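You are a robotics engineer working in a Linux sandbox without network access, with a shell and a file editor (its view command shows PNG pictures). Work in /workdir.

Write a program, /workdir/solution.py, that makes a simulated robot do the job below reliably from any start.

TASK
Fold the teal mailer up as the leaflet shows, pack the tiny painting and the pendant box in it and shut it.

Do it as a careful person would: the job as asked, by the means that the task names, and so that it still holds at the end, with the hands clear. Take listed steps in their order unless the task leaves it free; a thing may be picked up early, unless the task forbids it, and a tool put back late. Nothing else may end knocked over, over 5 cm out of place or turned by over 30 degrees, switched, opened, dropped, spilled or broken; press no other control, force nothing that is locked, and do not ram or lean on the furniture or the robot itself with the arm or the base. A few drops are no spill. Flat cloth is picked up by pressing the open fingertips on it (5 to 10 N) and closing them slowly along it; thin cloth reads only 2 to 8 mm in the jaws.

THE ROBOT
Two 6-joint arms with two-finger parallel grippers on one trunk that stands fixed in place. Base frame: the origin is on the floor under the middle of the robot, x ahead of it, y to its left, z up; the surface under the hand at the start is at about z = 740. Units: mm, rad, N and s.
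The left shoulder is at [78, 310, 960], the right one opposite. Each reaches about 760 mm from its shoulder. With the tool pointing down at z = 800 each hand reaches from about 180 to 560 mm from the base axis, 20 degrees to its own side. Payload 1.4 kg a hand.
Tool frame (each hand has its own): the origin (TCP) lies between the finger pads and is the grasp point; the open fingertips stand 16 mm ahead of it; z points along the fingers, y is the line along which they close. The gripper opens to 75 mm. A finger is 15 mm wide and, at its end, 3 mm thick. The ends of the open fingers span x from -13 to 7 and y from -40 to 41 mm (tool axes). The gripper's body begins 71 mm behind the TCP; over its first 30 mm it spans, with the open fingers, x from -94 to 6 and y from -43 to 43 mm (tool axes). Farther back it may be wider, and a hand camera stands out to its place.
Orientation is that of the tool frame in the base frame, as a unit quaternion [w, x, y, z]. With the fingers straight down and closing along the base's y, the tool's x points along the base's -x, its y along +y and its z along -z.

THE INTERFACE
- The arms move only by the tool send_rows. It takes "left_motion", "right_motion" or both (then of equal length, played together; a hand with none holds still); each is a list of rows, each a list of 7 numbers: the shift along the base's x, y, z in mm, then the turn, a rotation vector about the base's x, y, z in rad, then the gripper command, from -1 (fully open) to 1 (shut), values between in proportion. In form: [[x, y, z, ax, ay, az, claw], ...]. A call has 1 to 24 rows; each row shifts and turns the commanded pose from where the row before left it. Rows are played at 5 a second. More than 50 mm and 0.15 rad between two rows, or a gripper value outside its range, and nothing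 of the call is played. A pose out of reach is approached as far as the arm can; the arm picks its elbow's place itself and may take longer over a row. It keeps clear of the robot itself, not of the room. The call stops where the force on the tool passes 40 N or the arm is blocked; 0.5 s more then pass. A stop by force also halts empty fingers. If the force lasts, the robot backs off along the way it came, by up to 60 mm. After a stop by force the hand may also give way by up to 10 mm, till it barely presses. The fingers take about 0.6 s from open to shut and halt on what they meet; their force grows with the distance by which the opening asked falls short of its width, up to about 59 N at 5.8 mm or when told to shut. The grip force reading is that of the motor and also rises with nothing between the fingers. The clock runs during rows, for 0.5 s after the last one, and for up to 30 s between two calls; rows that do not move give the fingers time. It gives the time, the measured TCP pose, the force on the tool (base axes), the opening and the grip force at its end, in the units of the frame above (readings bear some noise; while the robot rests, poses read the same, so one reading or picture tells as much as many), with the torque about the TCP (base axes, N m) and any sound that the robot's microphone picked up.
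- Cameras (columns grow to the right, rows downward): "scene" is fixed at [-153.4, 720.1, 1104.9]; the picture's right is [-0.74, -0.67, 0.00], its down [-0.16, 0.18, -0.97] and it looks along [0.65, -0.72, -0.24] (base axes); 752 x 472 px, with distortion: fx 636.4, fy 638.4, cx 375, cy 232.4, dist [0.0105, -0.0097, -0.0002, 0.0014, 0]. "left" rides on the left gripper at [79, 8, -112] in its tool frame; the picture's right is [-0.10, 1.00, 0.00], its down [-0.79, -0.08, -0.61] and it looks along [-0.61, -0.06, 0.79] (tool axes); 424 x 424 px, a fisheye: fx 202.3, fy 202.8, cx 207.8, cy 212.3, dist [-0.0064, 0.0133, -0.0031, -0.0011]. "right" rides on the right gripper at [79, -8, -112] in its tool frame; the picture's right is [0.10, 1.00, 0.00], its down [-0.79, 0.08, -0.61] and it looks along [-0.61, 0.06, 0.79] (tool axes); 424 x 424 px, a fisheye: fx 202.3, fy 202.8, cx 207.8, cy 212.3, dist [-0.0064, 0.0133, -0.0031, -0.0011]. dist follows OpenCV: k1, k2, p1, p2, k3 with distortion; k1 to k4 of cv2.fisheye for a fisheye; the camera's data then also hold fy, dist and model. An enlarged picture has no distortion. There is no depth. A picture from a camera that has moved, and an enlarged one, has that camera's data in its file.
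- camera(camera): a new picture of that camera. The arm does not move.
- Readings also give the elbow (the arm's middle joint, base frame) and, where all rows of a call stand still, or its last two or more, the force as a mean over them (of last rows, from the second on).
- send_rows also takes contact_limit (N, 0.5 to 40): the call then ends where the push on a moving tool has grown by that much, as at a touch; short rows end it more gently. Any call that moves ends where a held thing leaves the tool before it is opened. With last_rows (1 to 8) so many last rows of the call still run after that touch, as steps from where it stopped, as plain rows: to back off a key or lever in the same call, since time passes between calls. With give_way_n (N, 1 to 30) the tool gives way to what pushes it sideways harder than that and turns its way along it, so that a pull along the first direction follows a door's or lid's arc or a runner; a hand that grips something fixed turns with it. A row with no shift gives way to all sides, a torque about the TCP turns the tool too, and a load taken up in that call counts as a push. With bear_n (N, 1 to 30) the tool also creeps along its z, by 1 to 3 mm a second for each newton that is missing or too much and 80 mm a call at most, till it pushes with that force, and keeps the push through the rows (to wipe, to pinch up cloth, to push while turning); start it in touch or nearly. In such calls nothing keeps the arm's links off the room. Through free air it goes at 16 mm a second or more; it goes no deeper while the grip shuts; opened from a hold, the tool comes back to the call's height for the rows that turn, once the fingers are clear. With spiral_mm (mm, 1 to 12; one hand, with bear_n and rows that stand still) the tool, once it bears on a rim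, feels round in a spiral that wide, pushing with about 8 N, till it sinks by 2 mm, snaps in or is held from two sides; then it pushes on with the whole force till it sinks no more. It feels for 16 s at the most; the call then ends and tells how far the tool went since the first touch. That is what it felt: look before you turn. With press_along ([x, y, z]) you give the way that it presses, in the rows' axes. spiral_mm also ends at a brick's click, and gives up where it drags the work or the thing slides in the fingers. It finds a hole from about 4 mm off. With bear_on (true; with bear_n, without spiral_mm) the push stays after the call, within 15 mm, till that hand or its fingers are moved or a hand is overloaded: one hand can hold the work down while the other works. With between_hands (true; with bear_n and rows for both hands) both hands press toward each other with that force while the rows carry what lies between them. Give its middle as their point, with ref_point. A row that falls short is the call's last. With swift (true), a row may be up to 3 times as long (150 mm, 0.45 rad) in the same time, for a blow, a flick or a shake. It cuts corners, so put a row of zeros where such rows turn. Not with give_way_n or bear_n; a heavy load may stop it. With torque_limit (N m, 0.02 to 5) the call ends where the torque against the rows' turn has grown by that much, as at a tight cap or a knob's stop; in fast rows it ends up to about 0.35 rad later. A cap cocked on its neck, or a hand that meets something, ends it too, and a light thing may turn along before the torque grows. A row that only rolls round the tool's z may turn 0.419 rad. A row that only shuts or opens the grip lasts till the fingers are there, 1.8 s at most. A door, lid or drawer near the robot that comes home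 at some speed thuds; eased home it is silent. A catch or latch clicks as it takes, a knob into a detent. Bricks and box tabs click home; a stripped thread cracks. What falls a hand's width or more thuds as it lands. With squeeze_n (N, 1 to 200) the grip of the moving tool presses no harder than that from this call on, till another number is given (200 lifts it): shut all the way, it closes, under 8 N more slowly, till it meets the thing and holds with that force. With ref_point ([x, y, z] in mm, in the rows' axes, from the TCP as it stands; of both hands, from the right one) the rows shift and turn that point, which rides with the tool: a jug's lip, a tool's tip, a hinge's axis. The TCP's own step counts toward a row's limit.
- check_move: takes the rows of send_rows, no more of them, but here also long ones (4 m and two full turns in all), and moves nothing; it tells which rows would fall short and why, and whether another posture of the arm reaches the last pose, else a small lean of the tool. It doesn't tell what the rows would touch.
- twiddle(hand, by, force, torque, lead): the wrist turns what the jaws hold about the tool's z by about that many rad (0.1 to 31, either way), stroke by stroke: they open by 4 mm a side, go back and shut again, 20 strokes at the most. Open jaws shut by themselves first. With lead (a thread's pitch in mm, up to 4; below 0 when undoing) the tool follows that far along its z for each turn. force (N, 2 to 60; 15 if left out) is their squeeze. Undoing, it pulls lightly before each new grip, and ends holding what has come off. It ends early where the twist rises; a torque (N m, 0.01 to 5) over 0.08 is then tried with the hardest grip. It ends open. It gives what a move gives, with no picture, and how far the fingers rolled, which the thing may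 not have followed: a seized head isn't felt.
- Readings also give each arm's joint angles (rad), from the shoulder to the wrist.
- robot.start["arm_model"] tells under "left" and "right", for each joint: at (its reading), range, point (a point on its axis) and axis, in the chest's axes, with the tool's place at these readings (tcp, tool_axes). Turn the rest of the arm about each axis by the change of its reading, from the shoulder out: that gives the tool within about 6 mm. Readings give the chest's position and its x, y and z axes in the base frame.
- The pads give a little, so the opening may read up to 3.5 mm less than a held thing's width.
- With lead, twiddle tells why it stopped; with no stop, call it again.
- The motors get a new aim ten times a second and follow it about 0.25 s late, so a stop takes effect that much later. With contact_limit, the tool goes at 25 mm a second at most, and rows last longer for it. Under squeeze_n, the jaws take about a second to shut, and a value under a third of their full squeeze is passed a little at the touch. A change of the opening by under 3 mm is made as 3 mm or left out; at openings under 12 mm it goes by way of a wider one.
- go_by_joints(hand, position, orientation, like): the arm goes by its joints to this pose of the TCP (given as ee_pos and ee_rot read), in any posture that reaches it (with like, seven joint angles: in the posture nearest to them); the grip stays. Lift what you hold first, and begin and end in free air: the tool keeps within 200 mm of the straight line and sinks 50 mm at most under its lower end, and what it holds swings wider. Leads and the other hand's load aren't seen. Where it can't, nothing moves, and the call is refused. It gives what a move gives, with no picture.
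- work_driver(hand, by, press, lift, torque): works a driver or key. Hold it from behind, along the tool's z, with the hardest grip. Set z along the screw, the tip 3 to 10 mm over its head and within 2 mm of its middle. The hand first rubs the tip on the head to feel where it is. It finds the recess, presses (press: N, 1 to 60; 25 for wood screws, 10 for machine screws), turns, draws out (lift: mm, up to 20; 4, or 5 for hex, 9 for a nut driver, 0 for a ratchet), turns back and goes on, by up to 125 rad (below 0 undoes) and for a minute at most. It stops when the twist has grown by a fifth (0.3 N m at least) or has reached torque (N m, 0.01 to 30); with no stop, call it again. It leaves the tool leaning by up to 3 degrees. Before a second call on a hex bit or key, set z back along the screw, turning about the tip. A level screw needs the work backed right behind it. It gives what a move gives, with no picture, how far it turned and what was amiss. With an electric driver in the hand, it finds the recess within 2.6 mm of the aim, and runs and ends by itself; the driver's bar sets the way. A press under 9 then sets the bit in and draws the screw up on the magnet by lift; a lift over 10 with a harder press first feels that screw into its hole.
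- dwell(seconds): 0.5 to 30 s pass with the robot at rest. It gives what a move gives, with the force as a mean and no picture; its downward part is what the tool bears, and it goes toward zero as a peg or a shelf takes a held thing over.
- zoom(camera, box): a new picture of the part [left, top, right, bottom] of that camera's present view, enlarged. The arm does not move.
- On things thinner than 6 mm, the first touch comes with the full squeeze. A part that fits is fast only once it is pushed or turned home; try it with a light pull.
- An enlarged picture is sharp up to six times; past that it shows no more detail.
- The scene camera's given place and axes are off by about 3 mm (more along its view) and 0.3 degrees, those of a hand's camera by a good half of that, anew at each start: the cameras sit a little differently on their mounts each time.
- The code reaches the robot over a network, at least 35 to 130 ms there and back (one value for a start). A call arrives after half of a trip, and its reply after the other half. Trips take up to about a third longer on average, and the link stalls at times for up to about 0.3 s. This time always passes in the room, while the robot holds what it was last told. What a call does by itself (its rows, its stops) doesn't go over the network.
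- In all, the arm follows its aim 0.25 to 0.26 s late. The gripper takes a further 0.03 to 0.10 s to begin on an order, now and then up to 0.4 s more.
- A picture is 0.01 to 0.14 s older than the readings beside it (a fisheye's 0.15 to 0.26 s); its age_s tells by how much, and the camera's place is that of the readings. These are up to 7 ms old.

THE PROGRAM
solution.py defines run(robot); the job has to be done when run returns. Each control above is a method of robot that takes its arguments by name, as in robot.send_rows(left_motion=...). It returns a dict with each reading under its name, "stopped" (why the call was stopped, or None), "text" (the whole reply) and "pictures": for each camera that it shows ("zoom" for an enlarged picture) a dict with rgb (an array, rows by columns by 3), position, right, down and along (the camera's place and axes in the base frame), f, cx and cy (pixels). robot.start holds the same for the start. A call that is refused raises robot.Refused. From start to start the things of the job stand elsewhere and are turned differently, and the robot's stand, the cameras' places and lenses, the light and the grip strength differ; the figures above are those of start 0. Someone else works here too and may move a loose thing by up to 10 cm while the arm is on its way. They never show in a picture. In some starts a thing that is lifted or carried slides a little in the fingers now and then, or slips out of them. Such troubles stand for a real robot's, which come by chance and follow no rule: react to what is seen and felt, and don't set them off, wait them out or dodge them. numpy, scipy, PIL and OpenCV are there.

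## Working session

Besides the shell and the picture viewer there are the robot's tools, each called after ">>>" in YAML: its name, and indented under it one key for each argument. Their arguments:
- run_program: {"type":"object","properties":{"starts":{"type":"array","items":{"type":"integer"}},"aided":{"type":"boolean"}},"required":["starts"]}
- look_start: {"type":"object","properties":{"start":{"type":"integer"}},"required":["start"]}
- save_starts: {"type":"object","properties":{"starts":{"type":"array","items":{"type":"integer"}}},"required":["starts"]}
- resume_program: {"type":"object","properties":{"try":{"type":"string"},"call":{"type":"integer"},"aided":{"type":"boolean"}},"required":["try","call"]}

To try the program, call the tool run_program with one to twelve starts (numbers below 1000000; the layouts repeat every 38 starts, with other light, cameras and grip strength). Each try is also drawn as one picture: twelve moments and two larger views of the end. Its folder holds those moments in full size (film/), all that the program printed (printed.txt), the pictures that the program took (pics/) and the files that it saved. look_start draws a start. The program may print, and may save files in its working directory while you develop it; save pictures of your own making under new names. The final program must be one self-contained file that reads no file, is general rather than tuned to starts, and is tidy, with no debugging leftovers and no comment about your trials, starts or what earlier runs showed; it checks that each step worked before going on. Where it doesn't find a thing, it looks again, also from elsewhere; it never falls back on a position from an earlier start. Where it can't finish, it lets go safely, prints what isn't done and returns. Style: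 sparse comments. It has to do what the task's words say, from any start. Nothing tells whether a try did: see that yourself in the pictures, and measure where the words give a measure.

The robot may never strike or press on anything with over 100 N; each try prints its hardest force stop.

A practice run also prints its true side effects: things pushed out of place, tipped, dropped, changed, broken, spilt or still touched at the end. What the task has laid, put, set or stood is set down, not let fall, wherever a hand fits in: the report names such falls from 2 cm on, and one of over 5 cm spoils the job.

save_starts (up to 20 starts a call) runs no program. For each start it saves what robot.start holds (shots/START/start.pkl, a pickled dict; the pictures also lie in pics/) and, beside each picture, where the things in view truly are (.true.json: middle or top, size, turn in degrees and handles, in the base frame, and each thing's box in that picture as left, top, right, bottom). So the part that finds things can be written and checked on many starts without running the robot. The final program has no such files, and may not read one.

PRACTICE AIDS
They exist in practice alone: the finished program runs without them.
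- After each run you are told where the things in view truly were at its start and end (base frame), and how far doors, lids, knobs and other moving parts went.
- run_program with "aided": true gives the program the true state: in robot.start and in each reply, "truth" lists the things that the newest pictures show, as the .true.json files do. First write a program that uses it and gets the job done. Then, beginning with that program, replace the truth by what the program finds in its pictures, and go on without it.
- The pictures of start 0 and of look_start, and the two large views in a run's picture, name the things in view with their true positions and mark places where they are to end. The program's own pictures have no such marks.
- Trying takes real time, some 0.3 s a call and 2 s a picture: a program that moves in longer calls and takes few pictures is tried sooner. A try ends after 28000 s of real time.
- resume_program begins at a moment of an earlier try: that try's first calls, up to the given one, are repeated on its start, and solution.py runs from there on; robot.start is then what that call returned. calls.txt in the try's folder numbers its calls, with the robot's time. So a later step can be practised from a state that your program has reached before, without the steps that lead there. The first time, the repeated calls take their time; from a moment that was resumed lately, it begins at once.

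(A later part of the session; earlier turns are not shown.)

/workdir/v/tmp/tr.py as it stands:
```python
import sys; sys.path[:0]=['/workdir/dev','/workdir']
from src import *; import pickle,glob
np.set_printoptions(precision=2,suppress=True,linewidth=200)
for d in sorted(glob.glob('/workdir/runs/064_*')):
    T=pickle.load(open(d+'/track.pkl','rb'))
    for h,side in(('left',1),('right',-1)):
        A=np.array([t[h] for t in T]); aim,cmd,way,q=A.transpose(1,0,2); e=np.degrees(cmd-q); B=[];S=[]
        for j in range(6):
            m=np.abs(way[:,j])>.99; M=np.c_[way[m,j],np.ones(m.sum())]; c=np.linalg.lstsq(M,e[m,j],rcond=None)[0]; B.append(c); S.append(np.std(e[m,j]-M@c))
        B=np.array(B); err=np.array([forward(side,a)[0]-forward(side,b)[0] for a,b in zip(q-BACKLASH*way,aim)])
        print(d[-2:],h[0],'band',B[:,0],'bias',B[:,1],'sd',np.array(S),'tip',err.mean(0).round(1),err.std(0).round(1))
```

```bash
cd /workdir && cat parts/50_hand.py parts/60_job.py parts/65_goods.py parts/70_drag.py
```

```text
# ---------------------------------------------------------------- hands at the mailer

class Hand:
    """An arm at work in the mailer's frame, which is mirrored in x if `flip` is -1."""

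    def __init__(self, job, arm, flip):
        self.job, self.arm, self.flip = job, arm, flip

    def axes(self):
        return self.job.mailer.axes * (self.flip, 1, 1)

    def to_room(self, pose):
        axes = self.axes()
        R = axes @ pose.R * (1, self.flip, 1)
        return Pose(self.job.mailer.origin + axes @ pose.p, R, pose.width, axes @ pose.force)

    def from_room(self, pose):
        axes = self.axes().T
        R = axes @ pose.R * (1, self.flip, 1)
        return Pose(axes @ (pose.p - self.job.mailer.origin), R, pose.width, axes @ pose.force)

    def goal(self):
        return self.from_room(self.arm.goal())

    def pose(self):
        return self.from_room(self.arm.pose())

    def spot(self, name, x, y, gap=0.0, bent=None):
        """A point of the flat blank, `gap` outside its panel, as that lies now or when bent to an angle."""
        mailer = self.job.mailer if bent is None else self.job.mailer.but({name: bent})
        return (mailer.spot(name, self.flip * x, y, gap) - mailer.origin) @ self.axes()

    def own(self, name):
        """The name of a panel on this hand's side."""
        return name, self.flip

    def go(self, *poses, **options):
        go({self: poses}, **options)

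    def follow(self, poses, **options):
        follow({self: poses}, **options)

    def track(self, poses, lead=NONE):
        """Follow a path against a load, leading the hand by as much as it lags. Gives the last lead."""
        for pair in zip(poses[::2], poses[1::2]):
            self.follow([pose._replace(p=pose.p + lead) for pose in pair])
            lead = np.clip(lead + 0.7 * (pair[1].p - self.pose().p), -20, 20)
        return lead

    def settle(self, pose, lead=NONE):
        """Creep up to a pose against a load. Gives the lead that holds it."""
        for _ in range(8):
            lead = self.track([pose] * 2, lead)
            if abs(pose.p[2] - self.pose().p[2]) < 0.7 and norm(pose.p - self.pose().p) < 2:
                break
        return lead

    def hover(self, *poses, **options):
        """A straight move of the empty hand that ends in free air."""
        self.go(*poses, squeeze_n=ANY_SQUEEZE, **options)
        self.job.body.arrive([self.arm])
        self.await_fingers()

    def fly(self, pose):
        self.job.body.swing({self.arm: self.to_room(pose)}, squeeze_n=ANY_SQUEEZE)
        self.await_fingers()

    def pinch(self, pose, what, **options):
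        self.go(pose, **options)
        self.await_fingers()
        require(0.7 < self.arm.opening < 12, f'the fingers missed {what}')

    def await_fingers(self):
        for _ in range(3):
            if abs(self.arm.opening - self.arm.width) > 5:
                self.job.body.wait(0.5)


def in_room(paths):
    return {hand.arm: [hand.to_room(pose) for pose in poses] for hand, poses in paths.items()}


def go(keys, **options):
    next(iter(keys)).job.body.move(in_room(keys), **options)


def follow(paths, **options):
    next(iter(paths)).job.body.play(in_room(paths), **options)


def at(x, y, z, R, width=0.0, force=NONE):
    return Pose(vec(x, y, z), R, width, force)


def by_finger(p, R, width, side, force=NONE):
    """The pose that puts one fingertip, the one toward `side`, at p."""
    return Pose(p - np.sign(R[:, 1] @ side) * width / 2 * R[:, 1], R, width, force)


def shifted(pose, by=NONE, width=None, force=NONE):
    return Pose(pose.p + by, pose.R, pose.width if width is None else width, force)


def drawn_back(pose, distance, width):
    return shifted(pose, -distance * pose.R[:, 2], width)


def swung(pose, centre, axis, degrees):
    R = turn(axis, degrees)
    return pose._replace(p=centre + R @ (pose.p - centre), R=R @ pose.R)


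def on_wall(outward, hinge, radius, angle, gap):
    """A point `gap` outside a wall that is raised by `angle`."""
    along, out = outward * cos(angle) + Z * sin(angle), outward * sin(angle) - Z * cos(angle)
    return hinge * outward + CARD / 2 * Z + radius * along + gap * out


def sided(arm, p, horn, azimuth, lean, width=0.0):
    """A pose in the room, given as for the right arm and mirrored for the left."""
    s = -arm.side
    return Pose(p * vec(1, s, 1), tool(s * horn, s * azimuth, lean), width)


# ---------------------------------------------------------------- what is known of the table

class Job:
    def __init__(self, robot):
        self.body = Body(robot)
        self.eyes = Eyes(robot, self.body)
        self.mailer = self.views = self.table = self.main = self.other = None
        self.items, self.parked, self.packed, self.way_back = {}, set(), set(), {}

    def stand_back(self):
        self.body.swing({arm: sided(arm, vec(380, -300, 940), 0, 180, 25) for arm in self.body.arms})

    def withdraw(self):
        """Put down what is carried, let go, and take both hands away."""
        for arm in self.body.arms:
            self.try_to_move(arm, self.way_back.pop(arm, []))
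            here = arm.pose()
            loose = shifted(here, width=min(here.width + 20 * (here.width > 0.7), FULL_WIDTH))
            back = drawn_back(loose, 70, loose.width)
            away = shifted(back, vec(0, 100 * arm.side, 30))
            if self.mailer and abs(wrap(self.mailer['yaw'] + 90)) > 45:
                away = back._replace(p=vec(350, back.p[1], TABLE + 280))
            self.try_to_move(arm, [loose, drawn_back(loose, 35, loose.width), back, away], squeeze_n=ANY_SQUEEZE)
        self.stand_back()

    def try_to_move(self, arm, poses, **options):
        for pose in poses:
            with suppress(Trouble):
                self.body.move({arm: [pose]}, step=15, rows=4, **options)

    def survey(self):
        """Look the table over, and calibrate both arms on the flat blank."""
        body, eyes = self.body, self.eyes
        shots = list(eyes.first_shots)
        for _ in range(3):
            self.stand_back()
            shots += eyes.hand_shots()
            blank = eyes.find_blank(shots)
            shots.append(eyes.scene_shot(blank.middle, 600))
            target = np.clip(blank.middle, (360, -60, TABLE), (440, 60, TABLE))
            for azimuth, lean, distance, spin, aside in [
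                    (-170, 45, 170, -40, 80), (-125, 5, 110, -80, 90), (-100, 25, 110, -80, 20),
                    (-100, 60, 170, -80, 0), (-100, 60, 170, 0, 0), (-100, 45, 110, 40, 0),
                    (-125, 45, 170, 80, 0), (-150, 45, 240, 80, 70)]:
                goals = {}
                for arm in body.arms:
                    pose = sided(arm, -aside * Y, azimuth + 180 + spin, azimuth, lean)
                    goals[arm] = pose._replace(p=target + pose.p - distance * pose.R[:, 2])
                body.swing(goals)
                shots += eyes.hand_shots()
            shots.append(eyes.scene_shot(blank.middle, 600))
            self.mailer, support = eyes.calibrate(shots, blank)
            if support >= 7:
                break
            shots = []
        else:
            raise Trouble('the flat mailer was not found')
        views = [eyes.view(shot, self.mailer.origin) for shot in shots if shot.arm]
        self.table = Table(views, self.mailer)
        self.items = {name: find_item(name, views, self.open_table()) for name in GOODS}
        self.stand_back()

    def open_table(self):
        return ((distance_to(footprint(self.mailer)) > 15) & (self.table.room > 20)
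                & (GRID[..., 0] > self.table.edge + 10))

    def look(self, creases=()):
        """Measure the mailer's place and creases; those that have just been bent come with a guess."""
        for _ in range(3):
            guess = self.mailer.but(dict(creases))
            target = guess.origin + guess.axes @ vec(0, 40, 40)
            shots = [*self.eyes.hand_shots(), self.eyes.scene_shot(target, 520)]
            self.views = [self.eyes.view(shot, target) for shot in shots]
            self.mailer = recognise(self.views, guess)
            self.note('look', shots, guess, creases)  #D
            if norm(self.mailer.origin - guess.origin) < 40:
                break

    def note(self, *args):  #D
        pass  #D

    def peek(self, tag):  #D
        pass  #D


# ---------------------------------------------------------------- handling the goods

GOODS_SQUEEZE = 10
Way = namedtuple('Way', 'lean skew roll back', defaults=(0, 0, 0))
PACKING_WAYS = [Way(30)]
ALL_WAYS = [Way(lean, skew, roll, back) for lean in range(0, 60, 5) for skew in (0, 12, -12, 24, -24)
            for roll in (0, 8, -8) for back in (0, 18)]


def has_room(job, arm, pose, margin=0.08):
    q, reach = arm.joints(pose)
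    centres, radii = arm_balls(arm.side, q + arm.error[:6])
    return (reach > margin and np.all(centres[1:, 2] - radii[1:] > TABLE + 3) and platform_gap(centres, radii) > 15
            and np.all(job.table.to_leaflet(centres) > radii + 5))


def item_grip(item, way, width=FULL_WIDTH):
    """Fingers across the item's short side, with the horn toward its yaw and the wrist leant back from there."""
    azimuth, foot = item.yaw + way.skew, 7 * sin(way.lean)
    p = item.p - way.back * heading(item.yaw) + foot * heading(azimuth) + (2.5 + foot + 30 * abs(sin(way.roll))) * Z
    return Pose(p, turn(heading(azimuth), way.roll) @ tool(azimuth, azimuth + 180, way.lean), width)


def above_item(item, way):
    return drawn_back(shifted(item_grip(item, way), 25 * Z), 45, FULL_WIDTH)


def choose_grip(job, arm, item, ways):
    """The plainest grip that the arm can reach: the item with its yaw from that end, and the way."""
    def cost(choice):
        item, way = choice
        return abs(way.lean - 30) + abs(item.yaw) / 4 + 3 * abs(way.skew) + 8 * abs(way.roll) + 2 * way.back

    choices = [(item._replace(yaw=wrap(item.yaw + half)), way) for half in (0, 180) for way in ways]
    return next((choice for choice in sorted(choices, key=cost)
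                 if has_room(job, arm, item_grip(*choice)) and arm.reach(above_item(*choice)) > 0.03), None)


def spot_item(job, name, near=None):
    """Look for an item: round a place, then from farther back all over the table."""
    for attempt in range(3):
        allowed = job.open_table()
        if attempt == 0 and near is not None:
            allowed &= np.linalg.norm(GRID - near, axis=-1) < 150
        else:
            x, y = (380, -300) if attempt < 2 else (420, -120)
            job.body.swing({arm: sided(arm, vec(x, y, 940), 0, 180, 25) for arm in job.body.arms})
        item = find_item(name, [job.eyes.view(shot, job.mailer.origin) for shot in job.eyes.hand_shots()], allowed)
        job.note('item', name, item)  #D
        if item:
            job.items[name] = item
            return item
    raise Trouble(f'the {name} was not found')


def holds(arm, name):
    return -7 < arm.opening - GOODS[name][1] < 14


def pick_up(job, arm, name, ways):
    """Grip an item in one of these ways and lift it a little. Gives the way, or None if none is in reach."""
    body = job.body
    item = job.items[name] or spot_item(job, name)
    for _ in range(6):
        choice = choose_grip(job, arm, item, ways)
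        if not choice:
            return None
        before, way = choice
        body.swing({arm: above_item(before, way)})
        item = spot_item(job, name, before.p)
        item = item._replace(yaw=before.yaw + wrap(item.yaw - before.yaw, 180))
        grip = item_grip(item, way)
        if norm(item.p - before.p) > 20 or abs(item.yaw - before.yaw) > 20 or not has_room(job, arm, grip, 0.02):
            continue
        body.move({arm: [shifted(grip, 30 * Z), grip]}, step=10, rows=3)
        body.move({arm: [shifted(grip, width=0)]}, rows=7, squeeze_n=GOODS_SQUEEZE)
        job.peek('gripped %s %.1f' % (way, arm.opening))  #D
        if holds(arm, name):
            body.move({arm: [shifted(grip, 18 * Z, 0)]}, rows=4)
            if holds(arm, name):
                return way
        body.move({arm: [grip, above_item(item, way)]}, rows=3)
        item = spot_item(job, name, item.p)
    raise Trouble(f'the {name} could not be picked up')


def parking_place(job, arm, name):
    """A place to the arm's side that the folding leaves alone."""
    others = [item.p for item in job.items.values() if item and item.name != name]
    to_blank = distance_to(footprint(job.mailer))

    def room(p):
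        column, row = np.rint(cells(p)).astype(int)
        gaps = [to_blank[row, column] - 45, job.table.to_leaflet(p[None])[0] - 20, *(norm(p - q) - 50 for q in others)]
        return min(*gaps, 70) - norm(p[:2] - (520, 400 * arm.side)) / 4

    return max((vec(x, y * arm.side, TABLE) for x in range(400, 580, 20) for y in range(380, 460, 20)), key=room)


def goods_arms(job):
    """Each item with the arm on its side."""
    names = sorted(GOODS, key=lambda name: -(job.items[name] or spot_item(job, name)).p[1])
    return list(zip(job.body.arms, names))


def park(job, arm, name):
    """Set an item aside, lengthwise to the arm."""
    for _ in range(4):
        way = pick_up(job, arm, name, ALL_WAYS)
        if not way:
            raise Trouble(f'the {name} is out of reach')
        parked = Item(name, parking_place(job, arm, name), 0)
        place = item_grip(parked, way, 0)
        job.way_back[arm] = [shifted(arm.goal(), -18 * Z)]
        job.body.move({arm: [shifted(place, 18 * Z)]}, step=15)
        carried = holds(arm, name)
        job.body.move({arm: [place]}, rows=5)
        del job.way_back[arm]
        job.body.move({arm: [shifted(place, width=FULL_WIDTH)]}, rows=4)
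        job.body.move({arm: [above_item(parked, way)]})
        if norm(spot_item(job, name, parked.p if carried else None).p - parked.p) < 30:
            return
    raise Trouble(f'the {name} could not be moved aside')


def clear_table(job):
    for arm, name in goods_arms(job):
        if name not in job.parked:
            park(job, arm, name)
            job.parked.add(name)
    job.stand_back()


# ---------------------------------------------------------------- laying the blank ready

# A nook is an inward corner of the blank's outline: where a fingertip sits in it, the way out of it,
# and by how many degrees a push may be off the opposite way before the finger slides out.
Nook = namedtuple('Nook', 'p out spread')
NOOKS = {'notch': (0, -107, -90, 70), 'front': (140, -60.5, -45, 45), 'back': (140, 60.5, 45, 45),
         'wing': (97, 117.5, 20, 70), 'tuck': (77.5, 218, 37, 35)}


def make_nook(name, side):
    x, y, out, spread = NOOKS[name]
    return Nook(vec(side * x, y, 0), heading(out) * (side, 1, 1), spread)


NOOK_PAIRS = [(make_nook(a, -side), make_nook(b, side))
              for a, b in [('wing', 'wing'), ('front', 'back'), ('front', 'wing'), ('front', 'tuck'), ('notch', 'back'),
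                           ('notch', 'wing'), ('notch', 'tuck')] for side in (1, -1)][1:]
BLANK_RIM = np.concatenate([points for points, _ in ROUGH_RIMS.values()])


def blank_at(middle, yaw):
    x, y, _ = middle - 65 * heading(yaw + 90)
    return Mailer({'x': x, 'y': y, 'yaw': yaw})


def blanks_between(a, b, count):
    return [blank_at(a.middle + t * (b.middle - a.middle), a['yaw'] + t * wrap(b['yaw'] - a['yaw']))
            for t in np.linspace(0, 1, count)]


def nook_pose(arm, blank, nook, toward, lean, gap, height, force=NONE):
    """Shut fingertips in a nook of the blank, facing the other hand's."""
    p = blank.origin + blank.axes @ (nook.p + gap * nook.out) + (height + 6 * sin(lean)) * Z
    horn = bearing(blank.axes @ toward) + 90 * arm.side
    return Pose(p, tool(horn, bearing(arm_base(arm.side) - p), lean), 0.0, force)


def drag_hold(job, start, end):
    """For each arm a nook, the direction to the other's and the tool's lean with which to drag, or None."""
    blanks = blanks_between(start, end, 4)
    gaps = [job.table.to_leaflet(blank.origin + BLANK_RIM @ blank.axes.T).min() for blank in blanks]
    if min(gaps[1:]) < min(gaps[0], 12):
        return None

    def fits(arm, nook, toward, lean):
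        poses = [nook_pose(arm, blank, nook, toward, lean, 10, 0) for blank in blanks]
        return (all(pose.p[0] > job.table.edge + 18 and has_room(job, arm, pose, 0.15) for pose in poses)
                and all(arm.reach(shifted(poses[i], 45 * Z)) > 0.05 for i in (0, -1)))

    def firmness(nook, toward):
        places = [blank.origin + blank.axes @ nook.p for blank in blanks]
        pushes = [toward + 0.8 * (q - p) @ blank.axes / (norm(q - p) + 3) for blank, p, q in zip(blanks, places, places[1:])]
        return nook.spread - max(abs(wrap(bearing(push) - bearing(-nook.out))) for push in pushes)

    holds = []
    for a, b in NOOK_PAIRS:
        if (blanks[1].axes @ (a.p - b.p))[1] < 0:
            a, b = b, a
        spread = min((blank.axes @ (a.p - b.p))[1] for blank in blanks)
        ways = (a, unit(b.p - a.p)), (b, unit(a.p - b.p))
        firm = min(firmness(*way) for way in ways)
        if spread > max(140, 0.5 * norm(a.p - b.p)) and firm > -10:
            hold = {}
            for arm, (nook, toward) in zip(job.body.arms, ways):
                hold[arm] = nook, toward, next((lean for lean in (0, 7, 14, 21) if fits(arm, nook, toward, lean)), None)
            leans = [lean for *_, lean in hold.values()]
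            if None not in leans:
                holds.append((max(leans) / 2 - spread / 20 - firm, hold))
    return min(holds, key=lambda item: item[0])[1] if holds else None


def drag(job, end, hold):
    """Cage the blank between two fingertips that slide on the table."""
    body, press, squeeze = job.body, 3.5, 1.5
    count = int(max(norm(end.middle - job.mailer.middle) / 10, abs(wrap(end['yaw'] - job.mailer['yaw'])) / 3)) + 2
    blanks = blanks_between(job.mailer, end, count)

    def poses(blank, gap, height, down=0.0, inward=0.0):
        return {arm: [nook_pose(arm, blank, *way, gap, height, inward * blank.axes @ way[1] - down * Z)]
                for arm, way in hold.items()}

    for key, rows in ((14, 12), 3), ((13, 0, press), 3), ((0, 0, press, squeeze), 4):
        body.move(poses(blanks[0], *key), rows=rows)
    paths = {arm: [poses(blank, 0, 0, press, squeeze)[arm][0] for blank in blanks] for arm in hold}
    body.play({arm: [b._replace(force=b.force + 0.8 * press * unit(b.p - a.p + 1e-6)) for a, b in zip(path, path[1:])]
               for arm, path in paths.items()})
    job.note('tips', *(np.rint(end.axes.T @ (arm.pose().p - arm.goal().p)) for arm in hold))  #D
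    for key in (6, 0, 0.5), (10, 8), (14, 45):
        body.move(poses(end, *key), rows=2)
    job.mailer = end


def work_distance(job, best, reach_behind):
    """How far from the robot to fold: on the table, and clear of the leaflet."""
    leaflet = GRID[(job.table.room == 0) & (np.abs(GRID[..., 1]) < 150)][:, 0].min()
    return max(min(best, leaflet - reach_behind), job.table.edge + 85)


def next_drag(job, goal):
    """Where to drag the blank next, and how: if possible so that one more drag reaches the goal."""
    blank = job.mailer

    def distance(other):
        return norm(other.middle - goal.middle) / 4 + abs(other['yaw'] - goal['yaw'])

    middles = [goal.middle + dx * X for dx in (0, -30, 30, 60)] + [(goal.middle + blank.middle) / 2, blank.middle]
    ends = [blank_at(middle, yaw) for middle in middles for yaw in ramp(blank['yaw'], goal['yaw'], 12)]
    second_best = None
    for end in sorted(ends, key=distance):
        hold = distance(end) < distance(blank) - 3 and drag_hold(job, blank, end)
        if hold:
            if distance(end) < 1 or drag_hold(job, end, goal):
                return end, hold
            second_best = second_best or (end, hold)
    if not second_best:
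        raise Trouble('no way was found to drag the flat mailer')
    return second_best


def lay_blank(job):
    """Drag the blank till it lies before the robot with its lid to one side."""
    job.look()
    for _ in range(8):
        blank = job.mailer
        goal = blank_at(vec(work_distance(job, 400, 232), 0, TABLE), 180 * round(blank['yaw'] / 180))
        slack = 3 if blank['lid'] > 4 else 1
        if norm(blank.middle - goal.middle) < 15 * slack and abs(blank['yaw'] - goal['yaw']) < 5 * slack:
            flip = 1 if goal['yaw'] % 360 else -1
            job.main, job.other = (Hand(job, arm, flip) for arm in job.body.arms[::-flip])
            return
        end, hold = next_drag(job, goal)
        job.body.swing({arm: nook_pose(arm, blank, *way, 14, 45) for arm, way in hold.items()})
        job.look()
        if norm(job.mailer.middle - blank.middle) < 10 and abs(job.mailer['yaw'] - blank['yaw']) < 4:
            job.note('drag to', np.rint([end['x'], end['y'], end['yaw']]), [(*way[0].p[:2].tolist(), way[2]) for way in hold.values()])  #D
            drag(job, end, hold)
            job.look()
    raise Trouble('the flat mailer could not be laid ready')
```

```bash
cd /workdir && cat parts/75_walls.py parts/80_sides.py
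```

```text
# ---------------------------------------------------------------- back and front walls
# The lid lies to the main hand's side, and the hands' x points to the robot.
# Card springs back, so each crease is bent well past its angle and held there for a while.

def hold_down(hand, x, y, R, force, height):
    hand.fly(at(x, y, height, R))
    hand.go(at(x, y, 18, R), rows=5)
    hand.go(at(x, y, 5, R, force=-force * Z), rows=4)


def lift_lid_end(job):
    """Drag the tuck's end upward by friction, which leaves the lid standing off the table."""
    main, other = job.main, job.other
    R = tool(180, 90, 5)

    def edge(y, z, force=NONE):
        return by_finger(vec(0, y, z), R, FULL_WIDTH, Y, force)

    def lifted():
        return job.mailer.spot('tuck', 0, 270)[2] > TABLE + 14

    for push in 6, 7.5, 9, 9:
        main.fly(edge(280, 40))
        job.look()
        hold_down(other, 0, -20, tool(180, -85, 55), 1.7 * push, 60)
        if lifted():
            return
        main.hover(edge(280, 12), rows=3)
        main.go(edge(279, 0, -0.7 * Z), edge(270.3, 0, vec(0, -2, -0.5)), rows=3)
        hold = other.goal()
        go({main: [edge(270.3, 0, vec(0, -0.7 * push, -0.5))],
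            other: [shifted(hold, force=hold.force + 0.35 * push * Y)]}, rows=3)
        path = []
        for z in 0.3, 0.6, 1, 1.5, 2, 3, 4.5, 7, 10, 14, 19, 25, *range(32, 113, 8):
            y = np.interp(z, [0, 12, 32, 52, 72, 83, 93, 102, 112], [270.3, 269.8, 267.3, 262.5, 255.8, 251.8, 245.8, 239, 230])
            path.append(edge(y, z, -push * min(1, 0.7 + z / 60) * vec(0, cos(0.18 * z), sin(0.18 * z))))
        main.follow(path)
        job.peek('flicked')  #D
        top = main.pose().p + FULL_WIDTH / 2 * Y
        go({main: [edge(top[1] + 8, top[2] + 8)], other: [hold]}, rows=3)
        main.hover(edge(292, top[2]), rows=3)
        job.look({'lid': 8, 'tuck': 1})
        if lifted():
            return
        other.go(shifted(other.goal(), 55 * Z))
    raise Trouble('the lid could not be lifted')


def fold_back(job):
    """Get under the lid, follow it down to the back wall and bend that over."""
    main = job.main
    low, flat = tool(180, 90, 55), tool(180, 90, 68)
    main.hover(at(0, 295, 25, low))
    main.go(at(0, 290, 7, low), at(0, 255, 7, low), rows=3)
    main.go(at(0, 245, 35, low), at(0, 225, 80, flat), at(0, 195, 118, flat), at(0, 165, 105, flat),
            at(0, 128, 42, flat), Pose(on_wall(Y, 54, 74, 24, 4), flat), step=20)
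    job.peek('in')  #D
    path = [Pose(on_wall(Y, 54, np.interp(a, [28, 60], [74, 52]), a, 4), tool(180, 90, np.interp(a, [30, 140], [68, 15])))
            for a in range(28, 147, 6)]
    main.go(*path, step=15)
    main.go(Pose(on_wall(Y, 54, 52, 146, 4), path[-1].R, force=vec(0, -3, -4)), rows=4)
    job.peek('pressed')  #D
    job.body.wait(15)
    main.hover(*path[:3:-3], at(0, 140, 35, low), at(0, 230, 50, low))
    job.other.hover(shifted(job.other.goal(), 55 * Z), at(-30, -150, 40, tool(180, -90, 55)))
    job.look({'back': 80, 'lid': 14})


def round_lid(hand):
    """Pass the standing lid on the robot's side."""
    hand.hover(at(190, 40, 240, tool(180, 0, 35)), at(170, 10, 130, tool(180, -5, 35)))


def fold_front(job):
    """Rock the blank back by its tuck, get under the front wall and bend that over."""
    main, other = job.main, job.other
    R, low = tool(180, 0, 35), tool(180, -90, 55)
    grip = Pose(main.spot('tuck', 0, 242), turn(X, job.mailer.lean + job.mailer['tuck']) @ R)
    other.fly(at(-30, -150, 40, low))
    main.hover(at(40, 200, 240, tool(180, 40, 40), 60), drawn_back(grip, 70, 60))
    main.go(shifted(grip, width=60), rows=4)
    main.pinch(grip, 'the tuck', rows=3, squeeze_n=25)
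    rock = [swung(grip, 54 * Y, X, -a) for a in range(0, 31, 3)]
    main.go(*rock, step=12)
    job.peek('rocked')  #D
    other.go(at(-30, -135, 6, low), rows=3)
    other.go(at(-30, -88, 3, low), rows=5)
    main.go(*rock[:2:-1], step=12)
    main.go(shifted(rock[3], width=60), rows=3)
    main.go(drawn_back(rock[3], 70, 60))
    round_lid(main)
    job.look({'front': 8})
    hold_down(main, 5, 12, tool(180, -5, 35), 16, 70)
    hold, path = main.goal(), []
    for a in range(8, 143, 4):
        push = np.interp(a, [8, 25, 125, 140], [1.5, 3, 2.5, 5]) * vec(0, sin(a), cos(a))
        path.append(Pose(on_wall(-Y, 54, 47, a, 4) - 25 * X, low, force=push))
    follow({other: path, main: [shifted(hold, force=hold.force - pose.force[1] / 2 * Y) for pose in path]})
    job.peek('pressed')  #D
    job.body.wait(15)
    follow({other: [shifted(pose) for pose in path[:10:-4]] + [at(-25, -110, 60, low)], main: [hold]})
    other.hover(at(0, -230, 120, tool(180, -90, 30)))
    main.hover(shifted(hold, 95 * Z))
    job.look({'front': 80})


def front_grip(hand, angle, force=NONE):
    return Pose(hand.spot('front', 35, -86, bent=angle), turn(X, 90 - angle) @ tool(180, 0, 40), force=force)


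def work_place(job):
    return Mailer({'x': work_distance(job, 430, 200), 'yaw': job.mailer['yaw'] + wrap(-90 - job.mailer['yaw'])})


def astray(job, distance, angle):
    place = work_place(job)
    return norm(job.mailer.origin - place.origin) > distance or abs(job.mailer['yaw'] - place['yaw']) > angle


def hold_front(hand):
    """Take the front wall, bring the mailer before the robot, facing it, and hold it there."""
    job, start, end = hand.job, hand.job.mailer, work_place(hand.job)
    grip = front_grip(hand, start['front'])
    if hand.goal().p[1] > 60:
        round_lid(hand)
    hand.hover(shifted(grip, 45 * Z, 40))
    hand.go(shifted(grip, width=40), rows=4)
    hand.pinch(grip, 'the front wall', rows=3, squeeze_n=45)
    if astray(job, 15, 4):
        path, count = [], max(norm(end.origin - start.origin) / 6, abs(end['yaw'] - start['yaw']) / 3.75)
        for t in np.linspace(0, 1, int(count) + 3)[1:]:
            job.mailer = start.but({name: start[name] + t * (end[name] - start[name]) for name in ('x', 'y', 'yaw')})
            path.append(hand.to_room(shifted(grip, 3 * Z)))
        job.body.play({hand.arm: path})
    hand.go(front_grip(hand, 88, -6 * Z), rows=3)
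    job.look({'front': 88})
    require(not astray(job, 30, 10), 'the mailer did not come along')
    for each in job.main, job.other:
        each.flip = -each.arm.side


def leave_front(hand):
    grip = hand.pose()._replace(R=hand.goal().R, width=30)
    hand.go(grip, rows=3)
    hand.hover(shifted(grip, vec(45, 0, 70)), at(200, -60, 130, tool(180, 0, 40)))


def bring_home(hand):
    if astray(hand.job, 25, 7):
        hold_front(hand)
        leave_front(hand)
        hand.job.look()


# ---------------------------------------------------------------- ears and side walls
# The mailer faces the robot, and each hand's x points to its own side.

def fold_ear(hand, name, heights, azimuths):
    """Sweep an ear inward."""
    job, name, path = hand.job, hand.own(name), []
    for a in range(-30, 150, 8):
        azimuth = np.interp(a, [0, 135], azimuths)
        path.append(Pose(hand.spot(name, 120, np.interp(a, [70, 146], heights), 7, a), tool(azimuth + 90, azimuth, 55)))
    aside = 8 * np.sign(heights[0])
    hand.hover(shifted(path[0], vec(55, aside, 20)))
    hand.go(shifted(path[0], vec(8, aside, 0)), rows=5)
    hand.go(*path, step=12)
    job.peek('ear')  #D
    job.body.wait(12)
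    hand.hover(*path[:10:-3], shifted(path[10], vec(60, 0, 30)), step=12)
    job.look({name: 82})
    if agreement(job.views, job.mailer.but({name: 0})) > agreement(job.views, job.mailer) + 30:
        job.mailer = job.mailer.but({name: 0})


def ears_folded(hand):
    return all(hand.job.mailer[hand.own(name)] for name in ('back ear', 'front ear'))


def fold_ears(hand):
    for name, heights, azimuths in 2 * [('back ear', (81, 70), (-5, -40)), ('front ear', (-73, -73), (-20, -15))]:
        if not hand.job.mailer[hand.own(name)]:
            fold_ear(hand, name, heights, azimuths)
    require(ears_folded(hand), 'an ear still stands out')


def leaning(out, front):
    """Fingers that close across the side wall, the wrist leant outward and toward the robot."""
    return turn(Y, out) @ tool(90, -90, front)


def astride(x, z, out, width, force=(0, 0)):
    """Fingers on both sides of the side wall, the inner one at x and z."""
    return by_finger(vec(x, -10, z), leaning(out, 31), width, -X, vec(force[0], 0, force[1]))


def side_is(hand, angles):
    return all(hand.job.mailer[name] == angle for name, angle in side_angles(hand.flip, *angles).items())


def raise_side(hand, holder, lift):
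    """While the holder lifts the mailer, get under this side's flaps and stand them up."""
    R, hold = leaning(50, 10), holder.goal()
    hand.hover(at(245, -15, 70, R))
    hand.go(at(240, -15, 14, R), rows=3)
    holder.follow(lift)
    hand.job.peek('lifted')  #D
    hand.go(at(190, -15, 16, R), rows=3)
    path = [Pose(on_wall(X, 88.3, 102, a, 5) - 15 * Y,
                 leaning(np.interp(a, [20, 90], [50, 40]), np.interp(a, [20, 70], [10, 31]))) for a in range(20, 93, 6)]
    go({holder: [hold], hand: path[:1]}, rows=5)
    hand.job.peek('side 20')  #D
    hand.go(*path, step=12)
    hand.job.look(side_angles(hand.flip, *UPRIGHT))
    require(side_is(hand, UPRIGHT), 'a side wall did not come up')


def roll_side(hand, width):
    """Roll the inner wall over the top of the outer one till it is level."""
    hand.follow([astride(85 - 39 * sin(a) + 4 * cos(a), 60 + 39 * cos(a) + 4 * sin(a), 40 - 19 * a / 90,
                         min(width, 1.6 * a), (-1.8 * cos(a), -1.8 * sin(a))) for a in np.arange(0, 91, 7.5)])
    hand.job.peek('rolled')  #D


def catch_side(hand):
    """Push up a side wall that has been rolled before and has sprung open."""
    hand.hover(astride(125, 120, 40, 66))
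    hand.go(astride(105, 82, 40, 66), astride(44, 74, 40, 66, (-1.5, 0)), step=6)


def pull_back_wall(hand):
    """Bring the back wall upright by its ear, so that both ears come within the fingers' reach."""
    path = [Pose(on_wall(Y, 54, 34, angle, -27) + 85 * X, leaning(0, lean))
            for angle, lean in np.linspace((hand.job.mailer['back'], 45), (91, 55), 7)]
    hand.hover(at(110, -10, 100, path[0].R, 44), shifted(path[0], vec(7, -10, 35), 44))
    hand.go(shifted(path[0], 7 * X, 44), rows=4)
    hand.go(path[0], rows=8, squeeze_n=8)
    hand.track(path[1:])
    hand.job.peek('pulled')  #D
    hand.job.body.wait(6)
    hand.go(shifted(path[-1], 7 * X, 44), rows=4)


def clasp(hand):
    """Pinch both of this side's ears and wipe them down till the back wall stands just short of upright."""
    job, R, lead = hand.job, leaning(0, 50), NONE
    hand.go(at(92, 16, 27, R, 44), rows=4)
    hand.go(at(85, 16, 27, R), rows=8, squeeze_n=6)
    require(norm(hand.pose().p - hand.goal().p) < 9, 'the fingers did not get round both ears')
    job.mailer = job.mailer.but({'back': 82})
    for _ in range(6):
        job.look({'front': 88})
        missing = 89.5 - job.mailer['back']
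        if missing < 2.5:
            break
        goal = swung(hand.pose(), 54 * Y, X, min(missing, 10))
        lead = hand.settle(Pose(goal.p, R, force=-4 * Z), lead)
        job.peek('wiped')  #D
        job.mailer = job.mailer.but({'back': job.mailer['back'] + 0.6 * missing})
    require(-2 < missing < 4, 'the back wall does not stand upright')
    hand.go(hand.pose()._replace(R=R, width=0, force=-3 * Z), rows=3)
    hand.go(hand.goal(), rows=4, squeeze_n=22)
    job.peek('clasped')  #D


def lead_down(hand):
    """Lead the inner wall down into the mailer, with the other finger outside."""
    down = 0, -1
    hand.go(astride(47, 60, 19, 52, down), astride(47, 55, 17, 50, down), astride(48, 46, 13, 49, down), step=3)
    hand.go(astride(52, 20, 0, 42, down), step=5)
    hand.go(astride(55, 6, -2, 42, (0, -2)), step=4)
    hand.job.peek('floor')  #D


def seat_tabs(hand):
    """Pinch the inner wall home at the floor, then wipe it down so that its tabs click into the slots."""
    R, body = leaning(-2, 31), hand.job.body
    clicks = body.clicks
    for _ in range(3):
        hand.go(astride(62, 6, -2, 30, (0, -1)), step=3, squeeze_n=40)
        hand.go(at(85, -10, 6, R, force=-Z), rows=8)
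        hand.job.peek('pinched')  #D
        hand.go(at(85, -10, 6, R), rows=4, squeeze_n=4)
        hand.go(at(85, -10, 8, R, 24), rows=4)
        hand.go(at(85, -10, 26, R, 24), rows=3)
        hand.go(at(85, -10, 26, R), rows=7, squeeze_n=6)
        hand.track([at(85, -10, z, R, force=-force * Z) for z, force in np.linspace((24, 4), (14, 9), 4)])
        hand.job.peek('seated')  #D
        hand.go(hand.pose()._replace(R=R, width=0, force=-3 * Z), rows=3)
        hand.go(shifted(hand.goal(), width=24), rows=4)
        if body.clicks > clicks:
            break
    hand.hover(at(85, -30, 90, R, 24), rows=4)


def press_edge(hand):
    R = tool(180, -15, 55)
    hand.hover(at(95, -20, 100, R))
    hand.go(at(73, -5, 72, R), rows=3)
    for force in 5, 12:
        hand.go(at(73, -5, 61, R, force=-force * Z), rows=4)
    hand.go(at(73, -5, 64, R), rows=3)
    hand.hover(at(90, -20, 100, R), rows=3)


def on_lid(length, lean, gap=0.0, x=0.0):
    """A point `gap` outside the lid, which leans in from the upright by `lean`."""
    return vec(x, 54 - length * sin(lean) + gap * cos(lean), 60.5 + length * cos(lean) + gap * sin(lean))


def hold_side(hand):
    R = leaning(0, 50)
    hand.hover(at(85, -30, 95, R, 34))
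    hand.go(at(85, -8, 50, R, 34), at(85, -8, 30, R, 34), rows=3)
    hand.pinch(at(85, -8, 30, R), 'the side wall', rows=4, squeeze_n=30)
    hand.go(at(85, -8, 30, R, force=-5 * Z), rows=3)
    hand.job.look()


def leave_side(hand):
    grip = hand.pose()._replace(R=hand.goal().R, width=0)
    hand.go(grip, rows=3)
    hand.go(grip._replace(width=30), rows=4)
    hand.hover(at(85, -10, 95, grip.R, 30), at(170, -60, 130, tool(180, 0, 40), 30))


def bend_lid_back(hand):
    """Take the lid's wings out of the side walls' way."""
    job, R = hand.job, tool(115, -65, 58)
    start = job.mailer.lean
    before = Pose(on_lid(82, start, -25, 60), R)
    hand.hover(shifted(before, vec(50, -40, 0)), before)
    hand.go(*(Pose(on_lid(82, lean, -3, 60), R) for lean in ramp(start, -30, 6)), step=12)
    job.peek('lid back')  #D
    job.body.wait(5)
    hand.hover(Pose(on_lid(82, 0, -25, 60), R), at(200, -40, 150, leaning(30, 20)))
    job.look({'lid': -3})


def close_side(hand, holder, pivot, tilt):
    job, hold = hand.job, holder.goal()
    if job.mailer[hand.own('inner')] > 30:
        catch_side(hand)
    else:
        raise_side(hand, holder, [swung(shifted(hold), pivot * X, Y, a) for a in np.linspace(0, tilt, 5)])
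        roll_side(hand, 66)
    lead_down(hand)
    seat_tabs(hand)
    job.look(side_angles(hand.flip, *LATCHED))
    if side_is(hand, LATCHED):
        press_edge(hand)
    leave_side(holder)
    job.look()


def fold_first_ears(job):
    hold_front(job.main)
    fold_ears(job.other)
    leave_front(job.main)
    job.look({'front': 82})


def fold_second_ears(job):
    hold_front(job.other)
    fold_ears(job.main)


def stand_walls_up(job):
    pull_back_wall(job.main)
    clasp(job.main)
    leave_front(job.other)
    job.look()
    require(job.mailer['front'] > 80, 'the front wall fell back')
    bend_lid_back(job.other)


def close_first_side(job):
    close_side(job.other, job.main, 214, 8)


def close_second_side(job):
    bring_home(job.other)
    hold_side(job.other)
    close_side(job.main, job.other, 90, 12)
```

```bash
cd /workdir && cat drive.py 2>/dev/null || cat dev/drive.py; cat sm.py; cat lg.sh; cat tr.py; cat pic.py; cat solution.py
```

```text
"""dev driver: stage loop with logs, saved states and an optional truth feed"""
import sys, os, glob, pickle, traceback, shutil, importlib.util, numpy as np
import hook
from hook import log
NAMES={'front wall':'front','back wall':'back','lid':'lid','tuck flap':'tuck'}
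for w,s in(('right',1),('left',-1)):
    NAMES.update({w+' '+a:(b,s) for a,b in(('front ear','front ear'),('back ear','back ear'),('outer wall','outer'),('wall top','top'),('inner wall','inner'),('lid wing','wing'))})
GOODS={'painting':'tiny painting','pendant box':'pendant box'}
def short(k): return k if isinstance(k,str) else {'front ear':'fe','back ear':'be','outer':'o','top':'t','inner':'i','wing':'w'}[k[0]]+'+-'[k[1]<0]
def true_values(R,off,since=0):
    m=R.truth['teal mailer']; v={'x':m['centre'][0]+off[0],'y':m['centre'][1]+off[1],'yaw':m['yaw']}
    v.update({NAMES[k[12:]]:t['now'] for k,t in R.truth.items() if 'now' in t and t['n']>=since}); return v,m
def key(r): return np.r_[r['time']/100,r['left_joint angles'],r['right_joint angles']]
def drive(robot,S,truth=False,stop=None,first=None,troubles=4):
    R=hook.Rec(robot); D=dict(off=np.zeros(3),shown={},looks=[]); shutil.copy(S.__file__,'src_used.py')
    def hands(job):
        o=[]
        for h in(job.main,job.other):
            if h:
                p,g=h.pose(),h.goal(); o.append('%s%s e%s w%.0f'%(h.arm.name[0].upper(),np.rint(p.p).astype(int),np.rint(p.p-g.p).astype(int),p.width))
        return ' '.join(o)
    def changed(v):
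        o=[]
        for k,a in v.items():
            if k not in('x','y','yaw') and abs(a-D['shown'].get(k,0))>1.5: o.append('%s=%.0f'%(short(k),a)); D['shown'][k]=a
        return ' '.join(o)
    def note(job,kind,*a):
        if kind=='look':
            shots,guess,creases=a; v,m=true_values(R,D['off'],R.n-len(shots)); e=job.mailer
            bad=' '.join('%s%+.0f'%(short(k),e[k]-t) for k,t in v.items() if k not in("x","y","yaw") and abs(e[k]-t)>({"front":4,"back":2,"lid":3,"tuck":4}.get(k,22)))
            log(R.n,'  look',[round(v[k]) for k in('x','y','yaw')],'t%d'%m['tilt'],changed(v),'| err %.1f %.1f %.1f'%(e['x']-v['x'],e['y']-v['y'],S.wrap(e['yaw']-v['yaw'])),bad)
            D['looks'].append(dict(n=R.n,stage=D['stage'],cams=[job.eyes.camera(s) for s in shots],guess=guess.values,creases=dict(creases),truth=v,tilt=m['tilt'],est=e.values,arms=[(x.side,x.link_angles()+x.error[:6],x.pose()[:3]) for x in job.body.arms]))
            pickle.dump(D['looks'],open('looks.pkl','wb'))
            if truth: v['yaw']=e['yaw']+S.wrap(v['yaw']-e['yaw']); job.mailer=guess.but(v)
        elif kind=='item':
            name,it=a; t=R.truth[GOODS[name]]
            log(R.n,'  item',name,t['centre'],t['yaw'],'t%d'%t['tilt'],'| err',it and np.r_[(it.p-t['centre']-D['off'])[:2],S.wrap(it.yaw-t['yaw'],180)])
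        else: log(R.n,'  ',kind,*a)
    def peek(job,tag):
        m=job.mailer; job.eyes.scene_shot(m.origin+m.axes@S.vec(0,40,40),480)
        if 'teal mailer' not in R.truth: return log(R.n,'  peek',tag,hands(job))
        v,t=true_values(R,D['off'],R.n); log(R.n,'  peek',tag,'d[%.0f %.0f %.0f] t%d'%(v['x']-m['x'],v['y']-m['y'],S.wrap(v['yaw']-m['yaw']),t['tilt']),changed(v),'|',hands(job))
    S.Job.note=note if 'truth' in robot.start else (lambda *a:None); S.Job.peek=peek
    tasks=list(S.TASKS); skip=set(); D['fresh']=True
    if robot.start['time']>0.5:
        K=key(robot.start); f=min(glob.glob('/workdir/runs/*/state_*.key.npy'),key=lambda f:(round(np.abs(np.load(f)-K).sum(),3),-os.path.getmtime(f)))
        job,D,R.n,nxt,R.truth=pickle.load(open(f.replace('.key.npy','.pkl'),'rb')); job.body.robot=job.eyes.robot=R; D['looks']=[]; D['fresh']=True; nxt=first or nxt; log('resumed',f,np.abs(np.load(f)-K).sum())
        while nxt not in [g.__name__ for g in tasks[0].steps]: tasks.pop(0)
        names=[g.__name__ for g in tasks[0].steps]; skip=set(names[:names.index(nxt)])
    else: job=S.Job(R)
    class Stop(BaseException): pass
    def wrapped(f):
        name=f.__name__
        def step(job):
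            if name in skip: return skip.discard(name)
            if not D.pop('fresh',False):
                job.body.wait(0.5); job.body.robot=job.eyes.robot=None; views,job.views=job.views,None
                pickle.dump((job,dict(D,looks=[]),R.n,name,R.truth),open('state_%d.pkl'%R.n,'wb')); np.save('state_%d.key.npy'%R.n,key(R.last)); job.body.robot=job.eyes.robot=R; job.views=views
            D['stage']=name; log(R.n,'==',name,'t=%.0f'%R.reading['time'])
            try: f(job)
            except S.Trouble as e:
                log('TROUBLE',e,' '.join('%s:%d'%(x.name,x.lineno) for x in traceback.extract_tb(e.__traceback__)[1:5])); job.mailer and job.peek('trouble')
                D['troubles']=D.get('troubles',0)+1
                if D['troubles']>=troubles: raise Stop()
                raise
            if name=='survey' and 'teal mailer' in R.truth:
                m=R.truth['teal mailer']; D['off']=np.r_[job.mailer.origin[:2]-m['centre'][:2],0]; log('   offset',D['off'],'edge',job.table.edge)
                for n,it in job.items.items(): job.note('item',n,it)
            if name==stop: raise Stop()
        return step
    D['troubles']=0
    try:
        for t in tasks:
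            if not S.carry_out(job,t._replace(steps=[wrapped(f) for f in t.steps])): log('GAVE UP',t.name); break
        else: log('END',R.n,'t=%.0f'%R.reading['time'])
    except Stop: log('STOPPED',R.n)
    except Exception: log('CRASH',traceback.format_exc()[-900:])
"""sm.py RUNPREFIX 'tag|tag' keys : for each run, one line with the running true values at the matching peeks/looks (tag may be stage:tag)"""
import sys,glob,re
tags=sys.argv[2]; keys=sys.argv[3].split(',')
for d in sorted(sum((glob.glob('runs/%s*'%p) for p in sys.argv[1].split(',')),[])):
    st={}; out=[]; stage=''
    for l in open(d+'/log.txt'):
        if ' == ' in l: stage=l.split()[2]; continue
        if l.startswith(('TROUBLE','CRASH','GAVE')):
            if re.search(tags,stage+':trouble'): out.append('!'+l[8:30].strip())
            continue
        m=re.match(r'(\d+)\s+(peek|look) (.*)',l)
        if not m: continue
        body=m[3].split('|')[0]
        for k,v in re.findall(r'([a-z]+[+-]?)=(-?\d+)',body): st[k]=v
        t=re.search(r' t(\d+)',body); st['tilt']=t[1] if t else '?'
        dd=re.search(r'd?\[([^\]]*)\]',body); st['d']=dd[1].replace(', ',' ') if dd else '?'
        h=re.findall(r'[LR]\[[^\]]*\] e\[[^\]]*\] w\d+',re.sub(r'\[ +','[',re.sub(' +',' ',l))); st['main'],st['other']=(h+['',''])[:2]
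        e=re.search(r'\| err (.*)',l); st['err']=e[1].strip() if e else ''
        tag='look' if m[2]=='look' else re.split(r' d\[| [LR]\[',body)[0]
        if re.search(tags,stage+':'+tag): out.append('%s(%s)'%(m[1],'/'.join(st.get(k,'0') for k in keys)))
    print(d[5:].replace('start',''),' '.join(out))
#!/bin/bash
# lg.sh RUN [from-stage] [to-stage]
for d in runs/$1*; do echo "#### $d"; grep -v "  item \|peek gripped" $d/log.txt | awk -v a="== ${2:-}" -v b="== ${3:-zzz}" 'index($0,b){exit} index($0,a){p=1} p' | sed 's/  */ /g; s/\[ /[/g' | cut -c1-${W:-150}; done
"""tr.py RUNDIR from to : hand poses in the mailer's frame, call by call"""
import sys,glob,pickle; sys.path[:0]=['/workdir/dev','/workdir']
import hook,drive,src as S,numpy as np
np.set_printoptions(precision=1,suppress=True)
d=glob.glob('runs/'+sys.argv[1]+'*')[0]; a,b=int(sys.argv[2]),int(sys.argv[3]); rec=hook.read(d)
st=sorted((int(f.split('_')[-1][:-4]),f) for f in glob.glob(d+'/state_*.pkl')); f=([x for x in st if x[0]<=a] or st[:1])[-1][1]
job,D,*_=pickle.load(open(f,'rb'))
for e in rec:
    n,r=e[0],e[3]
    for t in r.get('truth') or []:
        if t['name']=='teal mailer': job.mailer=job.mailer.but({'x':t['centre'][0]+D['off'][0],'y':t['centre'][1]+D['off'][1],'yaw':t['yaw']})
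    if a<=n<=b and e[1]=='send_rows':
        o=[]
        for h in(job.main,job.other):
            h.arm.read(r); h.arm.way=np.zeros(6); p=h.pose(); o.append('%s%s w%.0f F%s'%(h.arm.name[0].upper(),p.p,p.width,np.rint(np.array(r[h.arm.name+'_wrist_force'])@h.axes()).astype(int)))
        print(n,*o,r.get('heard',''))
"""pic.py RUNDIR cols scale call... -> /tmp/m.png, and the true angles known at those calls"""
import sys,glob; sys.path[:0]=['/workdir/dev']
import hook,drive,subprocess
d=glob.glob('runs/'+sys.argv[1]+'*')[0]; rec=hook.read(d); F=hook.files(d,rec); R={e[0]:e[3] for e in rec}; N=[int(a) for a in sys.argv[4:]]
for n in N: print(n,' '.join('%s=%.0f'%(drive.short(drive.NAMES[t['name'][12:]]),t['now']) for t in R[n].get('truth') or [] if 'now' in t))
subprocess.run(['python3','mont.py','/tmp/m.png',sys.argv[2],sys.argv[3]]+[F[n] for n in N])
import sys; sys.path[:0]=['/workdir/dev','/workdir']
import src, drive
def run(robot): drive.drive(robot,src,troubles=3)
```

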